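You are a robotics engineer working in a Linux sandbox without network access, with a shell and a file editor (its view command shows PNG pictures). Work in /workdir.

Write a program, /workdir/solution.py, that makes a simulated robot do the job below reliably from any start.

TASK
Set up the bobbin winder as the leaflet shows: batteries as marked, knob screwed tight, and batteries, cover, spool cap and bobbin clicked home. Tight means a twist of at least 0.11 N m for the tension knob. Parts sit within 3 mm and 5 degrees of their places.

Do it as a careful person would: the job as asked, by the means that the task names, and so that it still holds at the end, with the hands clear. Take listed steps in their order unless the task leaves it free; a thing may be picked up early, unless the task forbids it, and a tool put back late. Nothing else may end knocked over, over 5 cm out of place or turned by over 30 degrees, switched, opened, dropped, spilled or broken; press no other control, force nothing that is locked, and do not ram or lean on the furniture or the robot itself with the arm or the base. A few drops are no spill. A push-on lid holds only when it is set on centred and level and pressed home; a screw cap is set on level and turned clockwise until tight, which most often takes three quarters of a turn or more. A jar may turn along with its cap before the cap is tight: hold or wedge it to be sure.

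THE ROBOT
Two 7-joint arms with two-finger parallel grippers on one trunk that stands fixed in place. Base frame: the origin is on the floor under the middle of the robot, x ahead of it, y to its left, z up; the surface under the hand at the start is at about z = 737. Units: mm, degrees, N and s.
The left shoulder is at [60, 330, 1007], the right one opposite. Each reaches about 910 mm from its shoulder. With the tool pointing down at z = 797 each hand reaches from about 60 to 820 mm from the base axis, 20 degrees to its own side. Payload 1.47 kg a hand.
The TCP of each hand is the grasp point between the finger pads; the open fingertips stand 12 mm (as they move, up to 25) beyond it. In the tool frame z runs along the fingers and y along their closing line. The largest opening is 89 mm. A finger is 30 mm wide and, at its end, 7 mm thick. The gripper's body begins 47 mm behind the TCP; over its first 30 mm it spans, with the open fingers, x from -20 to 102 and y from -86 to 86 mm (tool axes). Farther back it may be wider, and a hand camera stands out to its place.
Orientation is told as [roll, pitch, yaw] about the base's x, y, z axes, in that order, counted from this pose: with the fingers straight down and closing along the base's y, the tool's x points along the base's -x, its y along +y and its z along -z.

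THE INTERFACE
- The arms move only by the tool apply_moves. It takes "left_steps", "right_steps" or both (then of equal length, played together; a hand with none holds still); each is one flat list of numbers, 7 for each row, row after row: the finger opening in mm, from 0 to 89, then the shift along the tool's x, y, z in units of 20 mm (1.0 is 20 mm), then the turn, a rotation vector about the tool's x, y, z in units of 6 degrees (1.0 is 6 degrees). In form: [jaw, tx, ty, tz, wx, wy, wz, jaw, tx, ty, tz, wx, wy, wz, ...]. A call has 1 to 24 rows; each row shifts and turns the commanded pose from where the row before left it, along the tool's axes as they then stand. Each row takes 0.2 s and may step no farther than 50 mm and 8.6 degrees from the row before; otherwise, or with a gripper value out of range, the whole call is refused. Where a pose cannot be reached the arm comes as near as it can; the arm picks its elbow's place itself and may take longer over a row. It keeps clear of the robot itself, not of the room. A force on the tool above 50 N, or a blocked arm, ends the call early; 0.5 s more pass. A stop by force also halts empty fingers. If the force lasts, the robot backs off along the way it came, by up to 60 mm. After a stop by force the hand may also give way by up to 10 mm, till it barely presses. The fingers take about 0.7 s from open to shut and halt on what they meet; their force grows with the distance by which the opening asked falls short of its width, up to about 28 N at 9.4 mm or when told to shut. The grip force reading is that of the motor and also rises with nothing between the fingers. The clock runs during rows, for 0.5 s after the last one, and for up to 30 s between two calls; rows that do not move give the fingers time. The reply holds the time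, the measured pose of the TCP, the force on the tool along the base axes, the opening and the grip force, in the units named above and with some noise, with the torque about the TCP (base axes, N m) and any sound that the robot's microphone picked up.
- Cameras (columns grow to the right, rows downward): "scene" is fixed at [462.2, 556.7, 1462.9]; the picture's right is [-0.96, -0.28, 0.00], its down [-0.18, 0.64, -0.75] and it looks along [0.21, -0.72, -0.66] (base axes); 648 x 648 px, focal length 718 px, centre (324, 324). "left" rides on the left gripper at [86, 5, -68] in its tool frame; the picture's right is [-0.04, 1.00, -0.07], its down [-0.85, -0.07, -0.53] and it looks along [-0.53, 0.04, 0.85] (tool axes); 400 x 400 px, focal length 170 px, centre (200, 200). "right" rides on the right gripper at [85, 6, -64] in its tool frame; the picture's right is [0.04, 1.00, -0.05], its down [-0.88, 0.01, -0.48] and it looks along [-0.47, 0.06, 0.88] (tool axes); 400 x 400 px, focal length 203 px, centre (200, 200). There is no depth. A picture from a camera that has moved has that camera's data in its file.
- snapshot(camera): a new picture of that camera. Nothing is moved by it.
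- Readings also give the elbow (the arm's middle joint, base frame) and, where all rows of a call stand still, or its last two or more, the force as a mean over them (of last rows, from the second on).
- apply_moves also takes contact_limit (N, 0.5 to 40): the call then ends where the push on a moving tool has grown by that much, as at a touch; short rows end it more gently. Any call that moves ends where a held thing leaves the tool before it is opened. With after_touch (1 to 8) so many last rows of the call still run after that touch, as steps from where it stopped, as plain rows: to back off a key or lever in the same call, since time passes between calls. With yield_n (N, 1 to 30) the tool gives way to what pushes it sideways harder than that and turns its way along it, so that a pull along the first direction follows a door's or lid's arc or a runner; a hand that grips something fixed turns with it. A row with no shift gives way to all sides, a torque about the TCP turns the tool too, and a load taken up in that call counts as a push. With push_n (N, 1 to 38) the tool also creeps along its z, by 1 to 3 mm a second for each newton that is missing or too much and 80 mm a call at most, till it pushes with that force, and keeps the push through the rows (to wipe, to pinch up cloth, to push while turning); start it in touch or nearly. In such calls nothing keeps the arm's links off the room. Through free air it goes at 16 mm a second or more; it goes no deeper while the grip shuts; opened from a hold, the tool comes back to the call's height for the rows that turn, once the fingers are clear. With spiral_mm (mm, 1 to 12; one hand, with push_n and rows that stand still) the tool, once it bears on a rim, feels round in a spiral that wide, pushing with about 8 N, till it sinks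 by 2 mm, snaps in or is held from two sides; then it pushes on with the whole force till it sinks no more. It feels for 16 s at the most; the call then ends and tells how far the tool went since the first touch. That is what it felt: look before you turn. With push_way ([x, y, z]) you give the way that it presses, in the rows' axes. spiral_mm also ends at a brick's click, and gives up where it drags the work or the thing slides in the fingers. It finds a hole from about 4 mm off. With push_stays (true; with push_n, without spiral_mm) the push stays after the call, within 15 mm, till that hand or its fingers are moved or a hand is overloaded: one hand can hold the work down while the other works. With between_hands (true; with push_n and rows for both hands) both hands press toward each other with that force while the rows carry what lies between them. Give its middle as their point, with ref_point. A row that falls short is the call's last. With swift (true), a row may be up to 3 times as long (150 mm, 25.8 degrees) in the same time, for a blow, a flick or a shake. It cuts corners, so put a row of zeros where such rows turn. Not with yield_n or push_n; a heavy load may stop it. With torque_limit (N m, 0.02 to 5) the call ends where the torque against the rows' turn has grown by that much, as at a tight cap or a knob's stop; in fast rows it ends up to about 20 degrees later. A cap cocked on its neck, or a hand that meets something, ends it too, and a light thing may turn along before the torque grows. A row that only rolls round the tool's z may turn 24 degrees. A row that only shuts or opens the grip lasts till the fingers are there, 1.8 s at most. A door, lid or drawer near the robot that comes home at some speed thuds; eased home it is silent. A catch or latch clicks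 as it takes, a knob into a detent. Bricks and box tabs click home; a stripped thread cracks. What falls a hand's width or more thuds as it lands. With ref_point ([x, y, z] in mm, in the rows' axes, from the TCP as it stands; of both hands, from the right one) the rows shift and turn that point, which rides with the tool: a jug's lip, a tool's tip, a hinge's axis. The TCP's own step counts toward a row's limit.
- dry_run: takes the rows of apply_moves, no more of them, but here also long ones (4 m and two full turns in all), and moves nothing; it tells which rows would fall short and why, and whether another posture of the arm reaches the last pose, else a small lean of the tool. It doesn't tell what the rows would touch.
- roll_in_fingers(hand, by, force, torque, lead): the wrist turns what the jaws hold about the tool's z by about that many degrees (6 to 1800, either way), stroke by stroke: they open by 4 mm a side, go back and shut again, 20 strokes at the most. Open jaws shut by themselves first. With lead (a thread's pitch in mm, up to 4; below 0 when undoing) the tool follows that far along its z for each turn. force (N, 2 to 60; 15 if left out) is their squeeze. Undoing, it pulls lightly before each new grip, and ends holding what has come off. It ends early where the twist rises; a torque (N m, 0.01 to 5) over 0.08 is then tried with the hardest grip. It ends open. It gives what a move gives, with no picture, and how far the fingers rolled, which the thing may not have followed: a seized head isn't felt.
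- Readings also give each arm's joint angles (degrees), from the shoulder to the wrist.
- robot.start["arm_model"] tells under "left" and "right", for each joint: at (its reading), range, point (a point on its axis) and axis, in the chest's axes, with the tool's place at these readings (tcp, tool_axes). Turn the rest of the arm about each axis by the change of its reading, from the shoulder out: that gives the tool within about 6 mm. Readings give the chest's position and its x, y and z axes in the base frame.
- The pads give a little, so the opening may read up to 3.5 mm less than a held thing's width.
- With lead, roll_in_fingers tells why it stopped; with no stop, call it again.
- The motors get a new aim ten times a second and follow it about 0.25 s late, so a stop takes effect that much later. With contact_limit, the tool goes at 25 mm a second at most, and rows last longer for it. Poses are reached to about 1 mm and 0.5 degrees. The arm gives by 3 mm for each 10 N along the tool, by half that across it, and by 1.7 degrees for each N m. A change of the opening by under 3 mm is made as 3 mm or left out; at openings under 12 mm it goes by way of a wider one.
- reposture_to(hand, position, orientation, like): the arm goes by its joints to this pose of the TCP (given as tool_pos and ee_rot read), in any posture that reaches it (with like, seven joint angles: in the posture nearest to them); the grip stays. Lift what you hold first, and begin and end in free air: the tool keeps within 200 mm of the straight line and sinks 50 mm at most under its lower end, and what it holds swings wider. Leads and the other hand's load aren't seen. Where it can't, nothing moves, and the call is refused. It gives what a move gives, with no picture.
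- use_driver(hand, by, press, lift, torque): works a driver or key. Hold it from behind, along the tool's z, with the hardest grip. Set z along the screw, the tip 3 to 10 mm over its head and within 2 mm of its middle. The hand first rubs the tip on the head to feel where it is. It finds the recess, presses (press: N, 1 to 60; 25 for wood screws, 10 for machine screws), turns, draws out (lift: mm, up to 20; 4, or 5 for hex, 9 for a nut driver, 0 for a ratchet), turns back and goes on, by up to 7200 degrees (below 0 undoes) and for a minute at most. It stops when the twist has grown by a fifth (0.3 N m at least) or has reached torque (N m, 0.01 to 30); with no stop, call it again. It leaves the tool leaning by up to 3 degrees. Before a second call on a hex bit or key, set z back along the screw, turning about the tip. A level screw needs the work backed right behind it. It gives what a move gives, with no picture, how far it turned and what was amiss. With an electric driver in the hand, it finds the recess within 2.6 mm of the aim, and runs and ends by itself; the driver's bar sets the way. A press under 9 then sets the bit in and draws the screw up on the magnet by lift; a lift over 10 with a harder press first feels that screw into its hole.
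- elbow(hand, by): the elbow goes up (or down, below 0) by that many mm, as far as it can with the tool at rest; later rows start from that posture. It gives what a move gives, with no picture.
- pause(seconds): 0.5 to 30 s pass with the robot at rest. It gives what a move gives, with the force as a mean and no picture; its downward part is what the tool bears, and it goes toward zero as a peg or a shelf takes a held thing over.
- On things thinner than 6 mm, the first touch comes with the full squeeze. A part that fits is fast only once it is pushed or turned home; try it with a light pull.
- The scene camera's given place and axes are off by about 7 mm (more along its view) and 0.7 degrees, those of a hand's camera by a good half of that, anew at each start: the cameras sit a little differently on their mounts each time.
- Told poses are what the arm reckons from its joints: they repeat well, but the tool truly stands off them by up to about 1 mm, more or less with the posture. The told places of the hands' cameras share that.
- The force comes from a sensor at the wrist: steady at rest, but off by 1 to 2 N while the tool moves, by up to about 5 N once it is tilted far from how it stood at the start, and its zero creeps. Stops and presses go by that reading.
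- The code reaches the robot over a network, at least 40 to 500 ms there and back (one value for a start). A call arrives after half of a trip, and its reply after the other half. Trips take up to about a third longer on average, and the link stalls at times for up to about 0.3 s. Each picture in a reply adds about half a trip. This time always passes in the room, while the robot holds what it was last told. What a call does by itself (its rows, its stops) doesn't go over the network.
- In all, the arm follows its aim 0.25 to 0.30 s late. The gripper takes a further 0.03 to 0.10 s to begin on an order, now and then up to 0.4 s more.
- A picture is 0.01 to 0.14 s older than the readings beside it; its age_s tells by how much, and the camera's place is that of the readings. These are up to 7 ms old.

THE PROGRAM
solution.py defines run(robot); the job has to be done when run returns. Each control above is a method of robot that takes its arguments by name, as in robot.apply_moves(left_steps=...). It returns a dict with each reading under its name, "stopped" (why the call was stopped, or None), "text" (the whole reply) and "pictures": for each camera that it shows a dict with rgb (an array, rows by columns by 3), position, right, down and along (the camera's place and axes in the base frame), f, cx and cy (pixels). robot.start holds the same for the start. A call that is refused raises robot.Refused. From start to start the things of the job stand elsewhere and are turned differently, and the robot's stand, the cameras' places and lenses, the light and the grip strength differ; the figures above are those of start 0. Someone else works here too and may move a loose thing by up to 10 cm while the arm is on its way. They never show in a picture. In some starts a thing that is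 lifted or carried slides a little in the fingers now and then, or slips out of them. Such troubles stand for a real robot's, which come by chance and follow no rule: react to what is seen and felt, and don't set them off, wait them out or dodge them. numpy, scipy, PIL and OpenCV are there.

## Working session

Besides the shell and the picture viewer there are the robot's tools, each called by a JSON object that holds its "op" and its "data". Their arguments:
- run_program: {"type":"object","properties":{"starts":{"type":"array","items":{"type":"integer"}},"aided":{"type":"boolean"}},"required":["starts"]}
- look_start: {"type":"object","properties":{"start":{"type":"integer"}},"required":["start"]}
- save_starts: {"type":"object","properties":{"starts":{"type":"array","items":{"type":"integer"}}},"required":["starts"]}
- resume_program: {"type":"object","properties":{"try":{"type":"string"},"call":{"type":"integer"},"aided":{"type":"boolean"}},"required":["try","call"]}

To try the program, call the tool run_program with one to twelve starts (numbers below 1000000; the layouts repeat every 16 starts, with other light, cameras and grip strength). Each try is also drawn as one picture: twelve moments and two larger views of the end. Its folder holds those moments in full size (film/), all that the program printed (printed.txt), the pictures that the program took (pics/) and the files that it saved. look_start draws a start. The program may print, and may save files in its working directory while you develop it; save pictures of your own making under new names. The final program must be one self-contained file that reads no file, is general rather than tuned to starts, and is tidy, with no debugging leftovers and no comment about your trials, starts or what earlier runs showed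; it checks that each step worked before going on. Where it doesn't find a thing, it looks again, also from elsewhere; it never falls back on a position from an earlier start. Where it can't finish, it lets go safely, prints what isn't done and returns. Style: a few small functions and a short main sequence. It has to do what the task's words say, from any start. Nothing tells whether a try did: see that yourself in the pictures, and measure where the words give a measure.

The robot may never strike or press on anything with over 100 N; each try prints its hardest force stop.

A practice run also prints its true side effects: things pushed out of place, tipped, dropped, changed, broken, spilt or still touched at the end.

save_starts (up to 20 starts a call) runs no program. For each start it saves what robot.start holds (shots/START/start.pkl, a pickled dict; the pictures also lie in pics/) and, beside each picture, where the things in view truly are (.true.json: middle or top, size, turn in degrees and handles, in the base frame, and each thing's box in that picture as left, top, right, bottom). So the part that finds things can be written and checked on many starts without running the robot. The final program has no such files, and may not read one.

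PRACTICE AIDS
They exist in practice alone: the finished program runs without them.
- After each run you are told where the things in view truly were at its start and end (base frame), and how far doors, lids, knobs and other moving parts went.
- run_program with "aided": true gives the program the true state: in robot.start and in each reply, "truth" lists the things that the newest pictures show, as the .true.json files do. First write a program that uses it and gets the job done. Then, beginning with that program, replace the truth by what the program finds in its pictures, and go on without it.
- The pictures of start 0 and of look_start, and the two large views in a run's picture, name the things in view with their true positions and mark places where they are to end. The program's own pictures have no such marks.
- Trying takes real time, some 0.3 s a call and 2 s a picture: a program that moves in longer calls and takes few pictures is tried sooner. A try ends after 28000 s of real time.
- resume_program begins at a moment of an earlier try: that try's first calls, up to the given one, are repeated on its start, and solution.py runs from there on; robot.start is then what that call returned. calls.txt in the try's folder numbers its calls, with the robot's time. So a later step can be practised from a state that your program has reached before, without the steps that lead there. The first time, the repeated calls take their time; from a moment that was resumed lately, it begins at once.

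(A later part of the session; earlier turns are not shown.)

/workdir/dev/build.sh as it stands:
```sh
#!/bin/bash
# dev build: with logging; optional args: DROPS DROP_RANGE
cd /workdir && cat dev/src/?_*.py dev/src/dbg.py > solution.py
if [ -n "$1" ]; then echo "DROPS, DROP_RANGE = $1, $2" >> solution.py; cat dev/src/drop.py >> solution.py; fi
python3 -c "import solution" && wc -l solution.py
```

```bash
cd /workdir && cat dev/src/d_view.py dev/src/e_bench.py
```

```text
# ---------------------------------------------------------------- pictures

# For each colour: the mix of channels in which it stands out, its range of hue and its least saturation.
TONES = {"white": ((0.33, 0.34, 0.33), None, None), "black": ((-0.33, -0.34, -0.33), None, None),
         "red": ((1, -1, 0), (-28, 24), 0.38), "gold": ((0.7, 0.3, -1), (27, 65), 0.3),
         "teal": ((-1, 0.6, 0.3), (135, 205), 0.12), "mint": ((-1, 1, 0.3), (135, 205), 0.12),
         "blue": ((-0.6, -0.4, 1), (203, 247), 0.38), "purple": ((0.4, -1, 0.6), (250, 310), 0.17)}


class View:
    """A picture of a hand's camera, evened out to a neutral grey."""

    def __init__(self, picture, hand):
        self.hand, self.tool, self.masks = hand, hand.pose, {}
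        self.told = shift(*picture["position"])
        self.told[:3, :3] = np.transpose([picture["right"], picture["down"], picture["along"]])
        self.focal, self.centre = picture["f"], np.array([picture["cx"], picture["cy"]]) - 0.5
        rgb = cv2.GaussianBlur(np.float32(picture["rgb"]), (0, 0), 0.7) + 1
        self.size = rgb.shape[:2]
        self.hidden = self.cover(moved(self.tool, corners(gripper_boxes(hand.opening)[:-4])), grow=4)
        seen = rgb[~self.hidden]
        self.rgb = rgb / np.median(seen / seen.mean(1, keepdims=True), 0) * np.float32(100 / np.median(seen))

    def camera(self, mount=None):
        mount = self.hand.mount if mount is None else mount
        return self.told @ shift(*mount[:3]) @ turn(*mount[3:])

    def project(self, points, mount=None):
        local = moved(inv(self.camera(mount)), points)
        return local[..., :2] / np.maximum(local[..., 2:], 10) * self.focal + self.centre

    def on_level(self, pixels, height):
        """The points at this height that the pixels show."""
        camera = self.camera()
        rays = np.c_[(pixels - self.centre) / self.focal, np.ones(len(pixels))] @ camera[:3, :3].T
        return place_of(camera) + rays * (height - camera[2, 3]) / np.minimum(rays[:, 2:], -0.05)

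    def cover(self, solids, grow=0):
        """The pixels that these convex solids cover."""
        mask = np.zeros(self.size, np.uint8)
        for points in solids:
            cv2.fillConvexPoly(mask, cv2.convexHull(np.int32(16 * self.project(points))), 1, shift=4)
        return cv2.dilate(mask, np.ones((2 * grow + 1,) * 2)) > 0

    def without(self, solids):
        """The same view, leaving aside what these solids cover."""
        view = copy(self)
        view.hidden = self.hidden | self.cover(solids, grow=3)
        return view

    def shows(self, pixels):
        return ndimage.map_coordinates(~self.hidden[4:-4, 4:-4], pixels.T[::-1] - 4, order=0)

    def tone(self, name, pixels):
        channel = self.rgb @ np.float32(TONES[name][0])
        return ndimage.map_coordinates(channel, [pixels[..., 1], pixels[..., 0]], order=1, mode="nearest")

    def coloured(self, name):
        """The pixels of this colour."""
        if name not in self.masks:
            self.masks[name] = self.classify(name)
        return self.masks[name] & ~self.hidden

    def classify(self, name):
        hue, saturation, value = cv2.split(cv2.cvtColor(cv2.GaussianBlur(self.rgb, (0, 0), 0.8), cv2.COLOR_RGB2HSV))
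        _, hues, least = TONES[name]
        if hues:
            return ((hue - hues[0]) % 360 < hues[1] - hues[0]) & (saturation > least) & (value > 18)
        if name == "white":
            bright = value > 1.22 * cv2.medianBlur(np.uint8(np.minimum(value, 255)), 121)
            return (saturation < 0.25) & bright & ~self.coloured("teal")
        ring = [np.roll(value, step, (0, 1)) for step in np.int32(cylinder(27, 0, 0)[:32:2, :2])]
        dark = (saturation < 0.35) & (value < 0.8 * np.sort(ring, axis=0)[4]) & ~self.coloured("purple")
        return ndimage.binary_opening(dark, cv2.getStructuringElement(cv2.MORPH_ELLIPSE, (11, 11)))

    def patches(self, name, height):
        """Middle, heading, length and width of each patch of this colour, taken to lie at this height."""
        mask = cv2.morphologyEx(np.uint8(self.coloured(name)), cv2.MORPH_OPEN, np.ones((3, 3)))
        for contour in cv2.findContours(mask, cv2.RETR_LIST, cv2.CHAIN_APPROX_SIMPLE)[0]:
            if cv2.contourArea(contour, oriented=True) < -25:
                middle, (a, b), angle = cv2.minAreaRect(np.float32(self.on_level(contour[:, 0], height)[:, :2]))
                yield np.array(middle), angle + 90 * (b > a), max(a, b), min(a, b)

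    def edges(self, points, tone, reach, mount=None, behind=()):
        """Seeks the true edge across the outline of a convex solid, up to reach pixels away.

        Gives the outline's samples as blends of the solid's points, their normals, the edge
        found for each, and how many samples were in sight.
        """
        pixels = self.project(points, mount)
        blend, normals = outline(pixels)
        at = blend @ pixels
        in_sight = self.shows(at)
        if len(behind):
            in_sight &= ndimage.map_coordinates(~self.cover(behind, grow=1), at.T[::-1], order=0)
        blend, normals, at = blend[in_sight], normals[in_sight], at[in_sight]
        if not len(at):
            return blend, normals, at, 0
        offsets = np.arange(-reach, reach + 0.01, 0.1)
        across = at[:, None] + normals[:, None] * offsets[:, None]
        drop = self.tone(tone, across - 0.7 * normals[:, None]) - self.tone(tone, across + 0.7 * normals[:, None])
        drop = ndimage.gaussian_filter1d(drop, 5, mode="nearest")
        peaks = (drop >= ndimage.maximum_filter1d(drop, 5, mode="constant", cval=np.inf)) * drop
        best = np.argmax(peaks * np.exp(-0.4 * (offsets / reach) ** 2), axis=1)
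        edge = at + normals * offsets[best, None]
        strength = peaks[np.arange(len(best)), best] * self.shows(edge)
        found = strength > max(2.0, 0.35 * np.percentile(strength, 75))
        return blend[found], normals[found], edge[found], len(at)


def outline(pixels, gap=2.5):
    """Samples round the convex hull of the pixels, as blends of them, and their outward normals."""
    hull = cv2.convexHull(np.float32(pixels), returnPoints=False)[:, 0]
    sides = pixels[np.roll(hull, -1)] - pixels[hull]
    ends = np.r_[0, np.cumsum(norm(sides, axis=1))]
    along = np.arange(gap / 2, ends[-1], max(gap, ends[-1] / 300))
    side = np.searchsorted(ends, along) - 1
    share = (along - ends[side]) / np.diff(ends)[side]
    blend = np.zeros((len(along), len(pixels)))
    blend[np.arange(len(along)), hull[side]] = 1 - share
    blend[np.arange(len(along)), np.roll(hull, -1)[side]] = share
    return blend, sides[side, ::-1] * (1, -1) / np.diff(ends)[side, None]


def fit(views, shape, place, spread, reaches=(12, 8, 4, 2, 2)):
    """Lays a shape's outlines on the edges in the views.

    place(x) gives the shape's pose and the camera's mount for the unknowns x, which are expected
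    within spread of 0. Gives x and the share of the outlines that was matched.
    """
    x, spread = np.zeros(len(spread)), np.array(spread, float)
    for reach in reaches:
        pose, mount = place(x)
        matches = []
        for view, (points, tone) in product(views, [piece for piece in shape if piece[1]]):
            hiding = [moved(pose, other) for other, its_tone in shape
                      if other is not points and (its_tone == tone or other[:, 2].min() >= points[:, 2].max())]
            matches.append((view, points, *view.edges(moved(pose, points), tone, reach, mount, hiding)))

        def misses(x):
            pose, mount = place(x)
            return np.concatenate([((blend @ view.project(moved(pose, points), mount) - found) * normals).sum(1)
                                   for view, points, blend, normals, found, _ in matches])

        miss = misses(x)
        slopes = np.transpose([(misses(x + d) - miss) / 1e-4 for d in 1e-4 * np.eye(len(x))])
        for _ in range(6):
            weighted = slopes.T * 0.5 / (1 + (miss / (reach / 4)) ** 2)
            change = -np.linalg.solve(weighted @ slopes + np.diag(spread ** -2), weighted @ miss + x / spread ** 2)
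            x, miss = x + change, miss + slopes @ change
    return x, np.sum(np.abs(miss) < 1.2) / max(sum(match[-1] for match in matches), 15)


def slid(pose, x):
    """The pose, shifted by x[:3] and turned about the upright by x[3]."""
    return shift(*place_of(pose) + x[:3]) @ turn(z=x[3]) @ shift(*-place_of(pose)) @ pose


def settle(views, shape, guess, spread, tipping=0, reaches=(8, 6, 4, 2)):
    """The pose near the guess at which the shape fits the views, and how well it does."""
    def place(x):
        return slid(guess, x) @ turn(*x[4:]), None

    x, share = fit(views, shape, place, np.maximum([*spread, tipping, tipping], 0.01), reaches)
    return place(x)[0], share


def likeness(view, shape, pose):
    """How well the colours in the view bear out the shape at this pose, up to 1."""
    solids = [moved(pose, points) for points, _ in shape]
    inside = view.cover(solids) & ~view.hidden
    around = view.cover(solids, grow=6) & ~view.cover(solids, grow=3) & ~view.hidden
    right = np.any([view.cover([solid]) & view.coloured(tone or shape[0][1])
                    for solid, (_, tone) in zip(solids, shape)], axis=0)
    return right.sum() / max(inside.sum(), 60) - (around & view.coloured(shape[0][1])).sum() / max(around.sum(), 1)


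def spot_winder(views, within=np.inf):
    """The winder's rough pose and size, from its teal hub or its red felt, and how well they fit."""
    hand = views[0].hand
    best = hand.winder, 0
    for view, (tone, spot) in product(views, (("teal", SPINDLE), ("red", PIN))):
        for (middle, _, length, width), yaw in product(view.patches(tone, hand.level + 28), range(-60, 61, 10)):
            if width > 18 and length < 62 and norm(middle - moved(hand.winder, (*spot, 0))[:2]) < within:
                guess = shift(*middle, hand.level) @ turn(z=yaw) @ sized(scale_of(hand.winder)) @ inv(shift(*spot))
                x, share = fit(views, WINDER, lambda x: (slid(guess, x) @ sized(1 + x[4]), None), (9, 9, 0.01, 9, 0.1))
                if share > best[1] and abs(x[4]) < 0.2:
                    best = slid(guess, x) @ sized(1 + x[4]), share
    log('spot', best[1])
    return best


def measure_winder(views, rough, height_spread):
    """The winder's pose and size and the camera's mount, from views from several sides."""
    def place(x):
        return slid(rough, x) @ sized(1 + x[4]), x[5:]

    x, share = fit(views, WINDER, place, (20, 20, height_spread, 9, 0.1, 3, 3, 6, 0.4, 0.4, 0.4))
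    log('measure', place_of(place(x)[0]), heading(place(x)[0][:, 0]), norm(place(x)[0][:, 0]) * 200, x[5:], share)
    if share < 0.75:
        raise Failed("the views of the winder do not agree")
    return place(x)


def match(views, part, guess, spread, tilt=0, tipping=0):
    """The piece near the guess, with a score of up to 1 for how well the views bear it out."""
    pose, share = settle(views, part.shape, guess, spread, tipping)
    score = (share + np.mean([likeness(view, part.shape, pose) for view in views])) / 2
    return Piece(part, pose, tilt, score - 0.05 * bool(tilt))


def is_upside_down(views, piece):
    """Whether the knob or the cover shows its dark hollow in place of its plain top."""
    if piece.part not in (KNOB, COVER) or piece.tilt:
        return False
    top = [(*share * point[:2], piece.part.top - 1) for point in piece.part.points for share in (0.1, 0.35, 0.55, 0.75)]
    shades = [np.percentile(view.tone("white", view.project(moved(piece.pose, top))), (8, 65)) for view in views]
    log('NOTE hollow', *[round(dark / light, 2) for dark, light in shades])
    return max(dark / light for dark, light in shades) < 0.8


def spot_parts(views, part, floor=0.0):
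    """All that may be a part of this kind, lying on the board or on something about this high."""
    hand = views[0].hand
    for view, tilt, (points, tone) in product(views, part.tilts, part.shape[:2 if part is SPOOL else 1]):
        rest = sized(scale_of(hand.winder)) @ shift(z=floor) @ part.resting(tilt)
        middle, (wide, long) = moved(rest, points).mean(0), sorted(np.ptp(moved(rest, points)[:, :2], axis=0))
        high = np.ptp(moved(rest, part.points)[:, 2])
        for at, yaw, length, width in view.patches(tone, hand.level + middle[2]):
            if 0.6 * long < length < 1.3 * long + 1.5 * high and 0.5 * wide < width < 1.3 * wide + high:
                for flip in range(0, 360, 90 if tilt else 180 if part is BATTERY else 360):
                    guess = shift(*at, hand.level) @ turn(z=yaw + flip) @ shift(-middle[0]) @ rest
                    yield match(views, part, guess, (6, 6, 6 if floor else 0, 20), tilt, 10 if floor else 0)


def spot_strays(views, part):
    """All that may be a part of this kind that has fallen onto the winder or leans on it."""
    for piece in (piece for floor in (PLATE_TOP / 2, 30, 52) for piece in spot_parts(views, part, floor)):
        if is_raised(views[0].hand, piece) and all(likeness(view, part.shape, piece.pose) > 0.25 for view in views):
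            yield piece


def is_raised(hand, piece):
    return moved(inv(hand.winder), piece.middle)[2] > moved(piece.part.resting(piece.tilt), piece.part.middle)[2] + 4


def plus_heading(views, bay):
    """Which way the mark in a bay wants the plus end: away from the mark's blue part."""
    def blue(view, side):
        points = [(bay[0] + x, bay[1] + side * y, LABEL_TOP) for x, y in product((-4, 4), (8, 11, 14, 17))]
        return view.tone("blue", view.project(moved(view.hand.winder, points))).mean()

    contrast = np.mean([blue(view, -1) - blue(view, 1) for view in views])
    log('mark', contrast)
    if abs(contrast) < 8:
        raise Failed("the marks in the battery bays cannot be read")
    return 90 * np.sign(contrast)


# ---------------------------------------------------------------- the bench

class Bench:
    """Keeps track of the winder and of the parts round it."""

    def __init__(self, robot):
        self.hands = self.right, self.left = Hand(robot, "right"), Hand(robot, "left")
        self.loose = []    # the pieces that lie about, in the base frame
        self.fitted = []   # the pieces on their seats, in the winder's frame

    @property
    def scale(self):
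        return scale_of(self.right.winder)

    def use(self, hand):
        """Sends the other hand home, out of this one's way."""
        for other in self.hands:
            if other is not hand and norm(place_of(other.pose - other.home())) > 10:
                other.travel(other.home())
        return hand

    def look_twice(self, target, distance=230):
        """Two views of the target, taken by the hand on its side of the winder."""
        hand = self.use(self.left if moved(inv(self.right.winder), target)[1] > 30 else self.right)
        return hand.look_twice(target, distance)

    def fitted_solids(self, hand, only=None):
        return [moved(hand.winder, piece.points) for piece in self.fitted if only in (None, piece.part)]

    def notice(self, views, fallen=None):
        """Brings the list of loose pieces up to date; gives those that the views show.

        A part that may have fallen is sought on the winder as well as on the board.
        """
        hand, seen = views[0].hand, []
        views = [view.without(self.fitted_solids(hand, fallen)) for view in views]
        beside = [view.without([moved(hand.winder, BODY), *self.fitted_solids(hand)]) for view in views]
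        due = {part for part, _ in STEPS[len(self.fitted):]}
        pieces = [piece for part in due for piece in spot_parts(beside, part) if piece.score > 0.55]
        pieces += [piece for piece in spot_strays(views, fallen) if piece.score > 0.48] if fallen else []
        for piece in sorted(pieces, key=lambda piece: -piece.score):
            if on_board(hand, piece) and all(apart(piece, other) for other in seen):
                seen.append(piece)
                if piece.part is fallen and is_upside_down(views, piece):
                    piece.pose, piece.tilt = piece.pose @ fallen.resting(180), 180
        self.loose = seen + [piece for piece in self.loose if all(apart(piece, other) for other in seen) and not all(
            view.shows(view.project(piece.points)).mean() > 0.6 for view in views)]
        log('loose', *[(p.part.name[-6:], *np.round(place_of(p.pose)[:2]).astype(int).tolist(), p.tilt, round(float(p.score), 2)) for p in self.loose], len(seen))
        return seen

    def follow_winder(self, views):
        """Measures anew where the winder stands, as it is not fixed."""
        def near(guess):
            fitted = [moved(guess, piece.points) for piece in self.fitted]
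            return settle([view.without(fitted) for view in views], WINDER, guess, (4, 4, 0, 3))

        hand = views[0].hand
        pose, share = near(hand.winder)
        if share < 0.6:
            rough, _ = spot_winder(views, within=130)
            pose, share = max((pose, share), near(rough @ sized(self.scale / scale_of(rough))), key=lambda e: e[1])
        log('winder', place_of(pose), heading(pose[:, 0]), 'moved', place_of(pose - hand.winder), share)
        if share < 0.45:
            raise Failed("the winder is no longer to be seen")
        change = pose @ inv(hand.winder)
        self.right.winder, self.left.winder = change @ self.right.winder, change @ self.left.winder

    def obstacles(self, hand, but=None):
        """Points on all that the hand must keep clear of, but for one loose piece."""
        solids = [BODY, WINDER[2][0], *FITTINGS, *(piece.points for piece in self.fitted)]
        solids += [moved(inv(hand.winder), piece.points) for piece in self.loose if piece is not but]
        sides = [points * (1, 1, share) for points in solids for share in (1, 0.85, 0.7, 0.55, 0.4)]
        tops = [points + share * (points.mean(0) - points) * (1, 1, 0) for points in solids for share in np.arange(0, 1, 0.05)]
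        points = np.vstack(sides + tops)
        points = points[np.unique(points // 5, axis=0, return_index=True)[1]]
        leaflet = np.array([(200 + 0.2 * z, y, z) for y in range(-280, 281, 20) for z in range(0, 280, 20)])
        return moved(hand.winder, np.vstack([points[points[:, 2] > 1], leaflet / scale_of(hand.winder)]))


def apart(piece, other):
    return norm((piece.middle - other.middle)[:2]) > 21


def on_board(hand, piece):
    """Whether the piece lies round the winder and short of the leaflet, which has pictures of the parts."""
    x, y, _ = place_of(inv(hand.winder) @ piece.pose)
    return -220 < x < 200 and abs(y) < 450


# ---------------------------------------------------------------- choosing poses

SPARE = 16.0        # the fingers open by this much more than a part's width
BOARD_EDGE = -124   # in the winder's frame


def gap(pose, boxes, obstacles):
    """The least distance from the boxes, at this pose, to the obstacles; 20 at the most."""
    points = moved(inv(pose), obstacles)
    points = points[np.all((points > boxes.min((0, 1)) - 20) & (points < boxes.max((0, 1)) + 20), axis=1), None]
    return norm(np.maximum(np.maximum(boxes[:, 0] - points, points - boxes[:, 1]), 0), axis=2).min(initial=20)


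def strain(hand, pose, jaw, obstacles):
    """How awkward a pose of the tool is; infinite where it is out of reach or something is in the way."""
    if pose[2, 2] > -0.3 or hand.stretch(shift(z=60) @ pose) > 640 or lowest(pose, jaw) < hand.level + 0.8:
        return np.inf
    tilt, twist = norm(hand.coordinates(pose)[3:5]), abs(hand.wrist_turn(pose))
    if twist + max(tilt, 30) > 180 or not arm_is_clear(hand, pose, obstacles):
        return np.inf
    room = gap(pose, gripper_boxes(jaw), obstacles)
    return tilt / 10 + twist / 100 + 15 / (room + 1) if room > 0.5 else np.inf


def arm_is_clear(hand, pose, obstacles):
    """Whether the wrist and the elbow stay clear of the desk, and of the wall and the binder on the right."""
    wrist = moved(pose, WRIST) - (0, 0, 76 * norm(pose[:2, 2]))
    elbow_out = hand.name == "right" and (turn(z=-hand.bearing(pose)) @ pose)[1, 2] > 0.25
    return (not elbow_out and moved(inv(hand.winder), wrist)[1] > -400
            and min(wrist[2] - hand.level, norm(obstacles - wrist, axis=1).min()) > 85)


def easiest(hand, base, choices, jaw, obstacles):
    """The least strain among these poses of the tool, given in the frame base, and that choice."""
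    return min(((strain(hand, base @ choice, jaw, obstacles), choice) for choice in choices), key=lambda e: e[0])


def alike(part, grasp):
    """The grasps that cannot be told from this one, as the part looks the same when it is turned."""
    if part is BATTERY:
        return [turn(x=angle) @ grasp for angle in range(-35, 36, 5)]
    return [turn(z=angle) @ grasp for angle in range(0, 360, 180 if part is COVER else 15)]


def grasps(part, scale, tilt, final):
    """The ways to hold a part, each as a drawback, the width held and the tool's pose in the part's frame.

    Unless the grasp is the final one, it only has to serve for setting the part down elsewhere.
    """
    def grasp(drawback, height, lean=0, ahead=0.0, deeper=0.0, yaw=0, roll=0, along=0, width=part.width):
        pose = shift(along, 0, height) @ sized(1 / scale) @ turn(z=yaw) @ turn(x=roll) @ turn(y=-lean) @ DOWN
        return drawback, width * scale, pose @ shift(x=ahead, z=deeper - tip_length(width * scale))

    def clear(height, lean, ahead=0.0):
        return height + (15 - ahead) * abs(np.sin(np.radians(lean))) / scale, lean, ahead

    def rolled(rolls, places):
        return [grasp(6 + lean / 10, *clear(31.5 - 20 * np.tan(np.radians(roll)), lean, 0.44 * lean), 2.5, 0, side * roll, at)
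                for lean, roll, side, at in product((0, 10, 20), rolls, (-1, 1), places)]

    if tilt:
        return [grasp(0, part.middle[2], side * (tilt - np.sign(tilt) * start), ahead, 4, 90 - 90 * side, 0, at,
                      np.ptp(part.points[:, 1]))
                for start, side, ahead, at in product((0, 20, 35, 55, 70), (-1, 1), (-6, 0, 6), (-42, 42) if part is COVER else (0,))]
    if part is COVER:
        usual = [grasp(0, *clear(part.hold, lean)) for lean in range(-20, 41, 10)]
        usual += rolled((20, 26), (0,)) + [grasp(8, 25.5)]
        aside = rolled((10, 20, 30, 36), (-38, 38))
    elif part is BATTERY:
        usual = [grasp(abs(lean) / 5, *clear(0, lean), -part.hold, yaw) for lean in range(-20, 31, 10) for yaw in (0, 180)]
        aside = [grasp(4, up, 0, ahead, yaw=yaw, width=49) for up, ahead, yaw in product((-3, 2), (-7, 7), (-90, 90))]
    else:
        usual, aside = [grasp(0, *clear(part.hold, lean, min(0.44 * lean, 11))) for lean in range(0, 41, 10)], []
    aside += [grasp(4, part.hold + up, 0, ahead, yaw=yaw) for up, ahead, yaw in product((0, 4), (-9, 0, 9), (0, 180))]
    return usual if final else usual + aside


@dataclass
class Plan:
    """How a part is taken up and put on: the tool's poses in the part's frame at both ends."""
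    strain: float
    hand: Hand
    width: float
    take: np.ndarray
    put: np.ndarray


def plan_grasp(bench, piece, seat=None):
    """The easiest way to bring a piece to its seat or, if none is given, to a free place; None if there is no way."""
    plans, part = [], piece.part
    for hand in bench.hands:
        obstacles = bench.obstacles(hand, but=piece)
        for drawback, width, grasp in grasps(part, bench.scale, piece.tilt, final=seat is not None):
            taking, take = easiest(hand, piece.pose, alike(part, grasp), width + SPARE, obstacles)
            held = Piece(part, inv(take), piece.tilt)
            if taking == np.inf or gap(np.eye(4), gripper_boxes(width)[-5:], held.points) < 2:
                continue
            if seat is None:
                putting, put = next(free_places(hand, held, width, obstacles), [np.inf])[0], take
            else:
                goal = hand.winder @ seat @ shift(z=part.caught / 2)
                putting, put = easiest(hand, goal, alike(part, grasp), width + SPARE / 2, obstacles)
            plans.append(Plan(drawback + taking + putting, hand, width, take, put))
    return min((plan for plan in plans if plan.strain < np.inf), key=lambda plan: plan.strain, default=None)


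def plan_touch(bench, hands, point, jaw, leans=(0, 10, 20, 30, 40)):
    """The hand that best brings its fingertips to a point of the winder, and its pose there."""
    plans = []
    for hand in hands:
        choices = [shift(*point) @ sized(1 / scale_of(hand.winder)) @ turn(z=yaw) @ turn(y=-lean) @ DOWN
                   @ shift(x=15 if lean else 0, z=-tip_length(jaw)) for yaw, lean in product(range(0, 360, 15), leans)]
        plans.append((*easiest(hand, shift(z=8) @ hand.winder, choices, jaw, bench.obstacles(hand)), hand))
    least, pose, hand = min(plans, key=lambda plan: plan[0])
    if least == np.inf:
        raise Failed("the winder is out of reach")
    return bench.use(hand), hand.winder @ pose


def free_places(hand, held, width, obstacles):
    """Where the hand can leave a held piece: the strain, the piece as it will lie and the tool's pose.

    A piece that has fallen over is turned to its next face, or so near to it that it rights itself.
    """
    part = held.part
    face = max([0] + [tilt for tilt in part.tilts if tilt < held.tilt])
    spots = [(-50, side * y) for y in range(170, 301, 40) for side in (-1, 1)] + [(-97, y) for y in (0, -60, 60)]
    spots.sort(key=lambda spot: spot[1] * hand.shoulder[1] < 0)
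    ways = [(0, face, 0), (5, face, 15), (15, face, 50 if part is CAP else 35), (30, held.tilt, 0)]
    for drawback, rest, short in ways if held.tilt else ways[:1]:
        lying = shift(z=6 * bool(short)) @ part.resting(rest + short * np.sign(held.tilt))
        tool = max((lying @ grasp for grasp in alike(part, inv(held.pose))), key=lambda pose: lowest(pose, width))
        for spot, yaw in product(spots, range(0, 360, 30)) if lowest(tool, width) > 0 else ():
            ground = shift(*spot) @ turn(z=yaw)
            effort = strain(hand, hand.winder @ ground @ tool, width + SPARE, obstacles)
            if (effort < 11 and moved(ground @ lying, part.points)[:, 0].min() > BOARD_EDGE
                    and gap(hand.winder @ ground @ lying, bounds(part.points), obstacles) > 17):
                yield (effort + drawback, Piece(part, hand.winder @ ground @ part.resting(rest), rest),
                       hand.winder @ ground @ tool)
```

```bash
cd /workdir && cat dev/src/f_job.py dev/src/dbg.py dev/src/drop.py
```

```text
# ---------------------------------------------------------------- the job

HOVER = 45.0          # the last look at a part is taken from this far behind the grasp
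CLICK_FORCE = 42.0    # the hardest press, in N
TIGHT = 0.16          # the twist for the knob, in N m
LOOKOUTS = (50, 220), (-20, 60), (120, 100), (-70, 250), (110, 320)   # in the winder's frame, on either side


def find_winder(bench):
    for hand, (y, spin) in product(bench.hands, ((-40, 0), (-40, 70), (-40, -70), (-200, 0), (120, 0))):
        rough, share = spot_winder([bench.use(hand).look_at(np.array([660, y, hand.level]), 340, spin=spin)])
        if share > 0.8:
            return rough
    raise Failed("the winder is not to be seen")


def gauge(bench, hand, rough):
    """Measures the winder and the mount of this hand's camera by views and a touch; gives the views."""
    side, plate = np.sign(hand.shoulder[1]), moved(rough, (0, 0, PLATE_TOP))
    views = [bench.use(hand).look_at(plate, distance, lean, side * spin)
             for distance, lean, spin in ((230, 25, -75), (330, 28, 0), (220, 5, 0), (230, 25, 75))]
    hand.winder, hand.mount = measure_winder(views, rough, height_spread=12)
    _, touching = plan_touch(bench, [hand], (-2, -30, PLATE_TOP), 0)
    hand.travel(shift(z=12) @ touching, jaw=0)
    if not hand.touch(shift(z=-10) @ touching):
        raise Failed("the winder is not where it was seen")
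    hand.bear_down(2, touching[2, 3] - 10)
    log('touched', hand.pose[2, 3] - touching[2, 3], hand.coordinates(touching))
    felt = shift(z=hand.pose[2, 3] - touching[2, 3]) @ hand.winder
    hand.winder, hand.mount = measure_winder(views, felt, height_spread=0.1)
    return views


def survey(bench):
    """Measures the winder with both hands; gives the views of it."""
    for hand in bench.hands:
        hand.swing(hand.home())
    rough = find_winder(bench)
    views = [view for hand in bench.hands for view in gauge(bench, hand, rough)]
    scale = np.mean([scale_of(hand.winder) for hand in bench.hands])
    for hand in bench.hands:
        hand.winder = hand.winder @ sized(scale / scale_of(hand.winder))
    return views


def read_goals(views):
    """The pieces as they are to sit on the winder, the batteries turned as the marks in their bays show."""
    return [Piece(part, shift(*spot, part.seat) @ turn(z=plus_heading(views, spot) if part is BATTERY else 90))
            for part, spot in STEPS]


def find(bench, part, fallen):
    """Looks for a loose part of this kind: where one was last seen, then all over the board."""
    sides = (1, -1) if part in (BATTERY, COVER) else (-1, 1)
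    places = [place_of(piece.pose) for piece in bench.loose if piece.part is part]
    places += [moved(bench.right.winder, (x, side * y, 0)) for (x, y), side in product(LOOKOUTS, sides)]
    best, best_rank = None, 0
    for place in places:
        for piece in bench.notice(bench.look_twice(place), part if fallen else None):
            rank = piece.score + 0.4 * is_raised(bench.right, piece)
            if piece.part is part and rank > best_rank:
                best, best_rank = piece, rank
        if best_rank > 0.7:
            break
    if not best:
        raise Failed(f"the {part.name} is not to be found")
    bench.loose = [best] + [other for other in bench.loose if apart(best, other)]
    return best


def pick_up(bench, piece, plan):
    """Grips the piece; tells whether it was still there at the last look."""
    hand, part = bench.use(plan.hand), piece.part
    hand.travel(piece.pose @ plan.take @ shift(z=-HOVER), plan.width + SPARE)
    pose, share = settle([hand.look()], part.shape, piece.pose, (3, 3, 0, 2 * (part in (BATTERY, COVER))), reaches=(6, 4, 2))
    log('hover', place_of(pose - piece.pose), share); check(part, hand, pose)
    if share < 0.4 or norm(place_of(pose - piece.pose)) > 6:
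        return False
    grasp = pose @ plan.take
    if hand.touch(grasp, force=5) and norm(place_of(hand.pose - grasp)) > 4:
        raise Failed(f"something is in the way of the {part.name}")
    hand.grip(0)
    if abs(hand.opening - plan.width - 3) > 8:
        raise Failed(f"the {part.name} is not between the fingers")
    ahead, _, deeper = place_of(inv(grasp) @ hand.pose)
    hand.held = Piece(part, inv(plan.put @ shift(ahead, 0, deeper)), piece.tilt)
    bench.loose.remove(piece)
    return True


def carry(bench, hand, end):
    """Carries the held part to this pose of the tool, high enough to clear what lies between."""
    boxes = np.vstack([gripper_boxes(hand.opening), bounds(hand.held.points)])
    obstacles = bench.obstacles(hand)
    for height in max(hand.pose[2, 3] + 20, end[2, 3]) + np.arange(0, 130, 8):
        over = [hand.within_reach(shift(z=height - pose[2, 3]) @ pose) for pose in (hand.pose, end)]
        if all(gap(pose, boxes, obstacles) > 11 for pose in hand.line(*over, step=10)):
            break
    hand.go(over[0], step=15)
    hand.go(over[1], end, step=20)


def release(hand):
    hand.ease_off()
    hand.grip(min(hand.opening + 10, 89))
    hand.held = None
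    hand.go(hand.pose @ shift(z=-HOVER), step=10)


def set_down(bench, hand, seat):
    """Leaves the held part on the board, where it can best be taken on toward its seat."""
    def total_strain(place):
        onward = plan_grasp(bench, place[1], None if place[1].tilt else seat)
        return place[0] + (onward.strain if onward else 100)

    places = list(islice(free_places(hand, hand.held, hand.opening, bench.obstacles(hand)), 80))
    if not places:
        raise Failed("there is no room on the board")
    _, piece, end = min(places[::len(places) // 20 | 1], key=total_strain)
    log('NOTE set down', place_of(inv(hand.winder) @ piece.pose).round(), hand.coordinates(end)[3:].round())
    carry(bench, hand, shift(z=14) @ end)
    hand.touch(shift(z=-9) @ end)
    release(hand)
    bench.loose.insert(0, piece)
    return piece


def fetch(bench, goal, fallen):
    """Takes up a part in a grasp that suits its seat; one that lies badly is first set down better."""
    part, piece = goal.part, None
    for _ in range(10):
        piece = piece or find(bench, part, fallen)
        direct = not piece.tilt and not is_raised(bench.right, piece) and plan_grasp(bench, piece, goal.pose)
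        plan = direct or plan_grasp(bench, piece)
        if not plan:
            raise Failed(f"the {part.name} is out of reach")
        log('plan', plan.hand.name, plan.strain, plan.hand.coordinates(piece.pose @ plan.take), piece.tilt, piece.score, bool(direct))
        taken = pick_up(bench, piece, plan)
        if taken and direct:
            return plan.hand
        piece = taken and set_down(bench, plan.hand, goal.pose)
        if piece and not piece.tilt:
            piece = None
    raise Failed(f"the {part.name} cannot be taken up")


def set_on(bench, goal, fallen):
    """Fetches a part and sets it on the winder, so that it is guided toward its seat."""
    part = goal.part
    hand = fetch(bench, goal, fallen)
    carry(bench, hand, hand.winder @ goal.pose @ shift(z=part.entry + 14) @ inv(hand.held.pose))
    bench.follow_winder([hand.look()])
    check(part, hand, hand.pose @ hand.held.pose)
    home = hand.winder @ goal.pose @ inv(hand.held.pose)
    caught = home[2, 3] + part.caught * bench.scale
    for ahead in (0, 3, -3):
        aside = shift(*ahead * home[:2, 0]) @ home
        hand.go(shift(z=hand.pose[2, 3] - home[2, 3]) @ aside)
        hand.touch(shift(z=-2) @ aside)
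        log('touch at', place_of(hand.pose - home))
        hand.bear_down(7, home[2, 3])
        if hand.pose[2, 3] > caught:
            hand.feel_round(3)
            log('spiral to', place_of(hand.pose - home))
            hand.bear_down(7, home[2, 3])
        log('down at', place_of(hand.pose - home))
        if hand.pose[2, 3] < caught:
            return release(hand)
        hand.go(shift(z=6) @ hand.pose)
    raise Failed(f"the {part.name} does not go on")


def is_set_on(bench, goal):
    """Looks at the winder; tells whether the part is on its seat or on the way into it."""
    views = bench.look_twice(moved(bench.right.winder, (0, 0, PLATE_TOP)))
    bench.follow_winder(views)
    hand, part = views[0].hand, goal.part
    others = bench.fitted_solids(hand, part)
    piece = match([view.without(others) for view in views], part, hand.winder @ goal.pose @ shift(z=4), (2, 2, 4, 2))
    x, y, z = place_of(inv(hand.winder @ goal.pose) @ piece.pose)
    log('seated', np.array([x, y, z]), piece.score); check(part, hand, hand.winder @ goal.pose)
    if piece.score > 0.47 and np.hypot(x, y) < 4 and -4 < z < part.caught + 2:
        return True
    bench.notice(views, fallen=part)
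    return False


def press(bench, goal, force):
    """Presses a part down with the fingertips, at most till it clicks; gives its height above its seat."""
    part, jaw = goal.part, 14 if goal.part in (SPOOL, BOBBIN) else 0
    hand, home = plan_touch(bench, bench.hands, moved(goal.pose, (0, 0, part.top)), jaw)
    hand.travel(shift(z=22) @ home, jaw)
    hand.touch(shift(z=-4) @ home)
    log('press from', place_of(hand.pose - home), hand.coordinates(home)[3:])
    hand.bear_down(force, home[2, 3] - 4, click=True)
    height = hand.pose[2, 3] - home[2, 3]
    log('pressed to', place_of(hand.pose - home), hand.heard)
    hand.ease_off()
    hand.go(hand.pose @ shift(z=-HOVER), step=10)
    return height


def screw_tight(bench, goal, height):
    """Turns the knob, which stands this high above its seat, down its thread till it is tight."""
    jaw = KNOB.width * bench.scale + SPARE
    hand, home = plan_touch(bench, bench.hands, moved(goal.pose, (0, 0, KNOB.hold + 1)), jaw, leans=(0,))
    hand.travel(shift(z=30) @ home, jaw)
    hand.go(shift(z=height) @ home, contact_limit=5)
    hand.grip(0)
    hand.bear_down(4, home[2, 3])
    for _ in range(8):
        reply = hand.read(hand.robot.roll_in_fingers(hand=hand.name, by=1800, force=20, torque=TIGHT, lead=1.0))
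        log('knob at', place_of(hand.pose - home))
        if reply["stopped"]:
            break
    hand.grip(jaw)
    hand.go(hand.pose @ shift(z=-HOVER), step=10)
    if "torque asked" not in str(reply["stopped"]):
        raise Failed("the tension knob does not get tight")


def fasten(bench, goal):
    """Clicks or screws a part home and makes sure by touch that it sits at its height."""
    part = goal.part
    height = press(bench, goal, CLICK_FORCE if part.clicks else 4)
    if part is KNOB:
        screw_tight(bench, goal, height)
        height = press(bench, goal, 4)
    if abs(height) > 2.5 or (part.clicks and not any("snap" in hand.heard for hand in bench.hands)):
        raise Failed(f"the {part.name} does not go home")
    bench.fitted.append(goal)


def recover(bench, seat=None):
    """Frees the hands, and notes where a part that slipped out may lie."""
    for hand in bench.hands:
        if hand.held:
            hand.grip(0)
        if hand.held and hand.opening < 6:
            x, y, _ = place_of(hand.pose)
            bench.loose.insert(0, Piece(hand.held.part, shift(x, y, hand.level)))
            hand.held = None
        if hand.held:
            set_down(bench, hand, seat)
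        elif hand.opening > hand.jaw + 3:
            release(hand)


def fit_part(bench, goal):
    """Fits one part; after each round it sees how things stand and goes on from there."""
    bench.right.heard = bench.left.heard = ""
    trouble = Failed(f"the {goal.part.name} does not stay on")
    for tried in range(9):
        try:
            recover(bench, goal.pose)
            if tried and is_set_on(bench, goal):
                return fasten(bench, goal)
            set_on(bench, goal, fallen=tried > 0)
        except Failed as error:
            trouble = error
            log('TROUBLE', error)
    raise trouble


def withdraw(bench):
    """Sets down whatever is still held and takes both hands clear."""
    try:
        recover(bench)
        bench.use(None)
    except Failed as error:
        print(f"The hands cannot be taken clear: {error}")


def run(robot):
    bench = Bench(robot)
    try:
        for goal in read_goals(survey(bench)):
            log('=====', goal.part.name)
            fit_part(bench, goal)
    except Failed as error:
        print(f"Not fitted: {', '.join(part.name for part, _ in STEPS[len(bench.fitted):])}; {error}")
    withdraw(bench)

# ---------------------------------------------------------------- development only
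import pickle as _pickle, builtins as _b, time as _time
_LOG = open('log.txt', 'w')
def log(*a):
    _b.print(*[np.round(x, 2).tolist() if isinstance(x, (np.ndarray, float, np.floating)) else x for x in a], file=_LOG, flush=True)
def print(*a):
    _b.print(*a); log('PRINT', *a)
TRUTH = {}
_KNOWN = ('stopped', 'text', 't', 'truth', 'pictures', 'chest position', 'chest axes', 'taken')
class Spy:
    def __init__(s, robot):
        s._r, s.start, s.Refused, s.n, s.shots, s.last = robot, robot.start, robot.Refused, 0, [], robot.start
        s.tag = ''
        s._truth(robot.start)
    def _truth(s, r):
        seen = {}
        for t in r.get('truth') or []:
            seen.setdefault(t['name'], []).append(t)
        TRUTH.update(seen)
    def __getattr__(s, name):
        def call(**k):
            try:
                r = getattr(s._r, name)(**k)
            except s.Refused as e:
                log('REFUSED', name, str(e)[:300]); raise
            s.n += 1
            s._truth(r)
            if name == 'snapshot':
                c = k['camera']; pic = dict(r['pictures'][c]); pic.update(cam=c, truth=r.get('truth'), call=s.n)
                import inspect
                pic['tag'] = s.tag or '<'.join(f.function for f in inspect.stack(0)[3:5])
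                if c != 'scene':
                    pic.update(p=np.array(s.last[c + '_tool_pos']), R=Rotation.from_euler('xyz', s.last[c + '_ee_rot'], degrees=True).as_matrix() @ np.diag([-1., 1, -1]), opening=s.last[c + '_opening'])
                log(f'#{s.n} shot {len(s.shots)} {c} {pic["tag"]}')
                s.shots.append(pic)
            elif name == 'dry_run':
                log(f'#{s.n} dry', r['text'][:200])
            else:
                s.last = r
                h = k.get('hand') or ('left' if 'left_steps' in k else 'right')
                opt = {a: (np.round(b, 2).tolist() if isinstance(b, (list, float)) else b) for a, b in k.items() if 'steps' not in a and a not in ('hand', 'position', 'orientation', 'like', 'push_way')}
                extra = [l for l in r['text'].split('\n') if not l.startswith(('left_', 'right_', 't:', 'chest', 'left joints', 'right joints'))]
                log(f'#{s.n} t{r["t"]} {h[0]} {name[:5]}{len(k.get(h + "_steps", [])) // 7}', opt or '', r[h + '_tool_pos'], r[h + '_ee_rot'], 'F', r[h + '_wrist_force'], 'M', r[h + '_moment'], 'jaw', r[h + '_opening'], r[h + '_gripper_force'], 'q', [int(q) for q in r[h + '_joint angles']], *extra)
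            return r
        return call
_NAMES = {BATTERY: 'battery', COVER: 'battery cover', KNOB: 'tension knob', SPOOL: 'large thread spool', CAP: 'spool cap', BOBBIN: 'large bobbin'}
def check(part, hand, pose):
    if _NAMES[part] not in TRUTH: return
    t = min(TRUTH[_NAMES[part]], key=lambda t: norm(np.array(t['centre']) - place_of(pose))); W = TRUTH['bobbin winder'][0]
    Tw = shift(*W['centre'][:2], W['foot_top_z'][0]) @ turn(z=W['yaw'] + 90) @ sized(W['size'][0] / 200)
    log('TRUE', part.name, 'true-est', np.array(t['centre']) - moved(pose, (0, 0, (part.points[:, 2].min() + part.top) / 2)), 'dyaw', round(wrapped(t['yaw'] - heading(pose[:, 0]))), 'tilt', t['tilt'],
        'in winder', moved(inv(Tw), t['centre']), 'winder true-est', place_of(Tw - hand.winder), W['yaw'] + 90 - heading(hand.winder[:, 0]))
_look = Hand.look
def _look2(hand):
    view = _look(hand)
    hand.robot.shots[-1].update(mount=hand.mount.copy(), winder=hand.winder.copy())
    return view
Hand.look = _look2
_run = run
def run(robot):
    spy = Spy(robot)
    try:
        _run(spy)
    except Failed as e:
        print('FAILED', e)
    finally:
        log('cpu', _time.process_time())
        _pickle.dump(spy.shots, open('shots.pkl', 'wb'))

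# ---------------------------------------------------------------- drop harness (dev)
_rng = np.random.default_rng()
_dropped = {}
def carry(bench, hand, end, _carry=carry):
    key = len(bench.fitted)
    if key in _dropped or key not in DROPS:
        return _carry(bench, hand, end)
    _dropped[key] = 1
    go, calls = hand.go, []
    hand.go = lambda *st, **k: calls.append(st)
    _carry(bench, hand, end)
    del hand.go
    u = _rng.uniform(*DROP_RANGE)
    hand.go(calls[0][0], step=15)
    way = hand.line(calls[0][0], calls[1][0], 4)
    hand.go(way[min(int(u * len(way)), len(way) - 1)], step=20)
    log('NOTE drop', round(u, 2), place_of(inv(hand.winder) @ hand.pose @ hand.held.pose).round())
    hand.grip(hand.opening + 12); hand.grip(0)
    raise Failed('dropped')
```

```bash
cd /workdir && cp -r dev/src dev/src_v3 && dev/build.sh && cat dev/summ.py && cat dev/ed.py && cat dev/mm.py
```

```text
1224 solution.py
import sys,re,glob
for d in sorted(glob.glob(f'/workdir/runs/{int(sys.argv[1]):03d}_start*'),key=lambda s:int(s.split('start')[-1])):
    if len(sys.argv)>2 and d.split('start')[-1] not in sys.argv[2:]: continue
    out=[d.split('_')[-1]]
    for l in open(d+'/log.txt'):
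        v=lambda k=0: [round(float(x),1) for x in re.findall(r'\[([^]]*)\]',l)[k].split(',')]
        if l.startswith('====='): out.append('\n  '+l.split()[-1][:4])
        elif l.startswith('plan'): out.append(l.split()[1][0].upper()+str(round(float(l.split()[2]))))
        elif l.startswith('TRUE') and max(map(abs,v()[:2]))>2.4: out.append(('T'+str(v()) if not prev.startswith('seated') else '@'+str([round(x) for x in v(1)])+'t'+l.split('tilt')[1].split()[0]).replace(' ',''))
        elif l.startswith('winder') and float(l.split()[-1])<.7: out.append('w'+l.split()[-1])
        elif l.startswith('hover') and float(l.split()[-1])<.6: out.append('h'+l.split()[-1])
        elif l.startswith('touch at'): out.append(f't{v()[2]}')
        elif l.startswith('spiral'): out.append('S'+str(v()).replace(' ',''))
        elif l.startswith('down at'): out.append(f'd{v()[2]}')
        elif l.startswith('pressed'): out.append(f'p{v()[2]}')
        elif l.startswith('seated') and (.4<float(l.split()[-1])<.62): out.append('seated'+str(v()).replace(' ','')+l.split()[-1])
        elif l.startswith('cpu'): out.append(l.strip())
        elif l.startswith('knob at'): out.append(f'k{v()[2]}')
        elif l.startswith(('PRINT','TROUBLE','REFUSED','NOTE')): out.append('<'+l.strip().replace('TROUBLE','!').replace('NOTE ','').replace('.0','')[:70]+'>')
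        prev=l
        if 'heard:' in l: out.append('*'+l.split('heard:')[1].split()[0])
    print(' '.join(out) if len(sys.argv)>2 else ' '.join(out).replace('\n ','|'))
def sub(f,a,b):
    s=open(f).read(); assert s.count(a)>=1,(f,a); s=s.replace(a,b); open(f,'w').write(s)
def between(f,a,b,new):
    s=open(f).read(); i=s.index(a); k=s.index(b,i) if b else len(s); open(f,'w').write(s[:i]+new+s[k:])
a,m,c,d,e,j=['/workdir/dev/src/'+n+'.py' for n in ('a_head','b_model','c_hand','d_view','e_bench','f_job')]
import sys; sys.path.insert(0,'/workdir/dev')
from mont import *
# usage: mm.py cols size RUN:start/i,j,k ...
cols,size=int(sys.argv[1]),int(sys.argv[2]); L=[]
for a in sys.argv[3:]:
    r,ii=a.split('/'); S=load(r); L+=[(f"{r.split(':')[-1]}/{i}",S[int(i)]) for i in ii.split(',')]
mont([s['rgb'][40:300,70:330] for _,s in L],cols=cols,size=size,labels=[n for n,_ in L])
```

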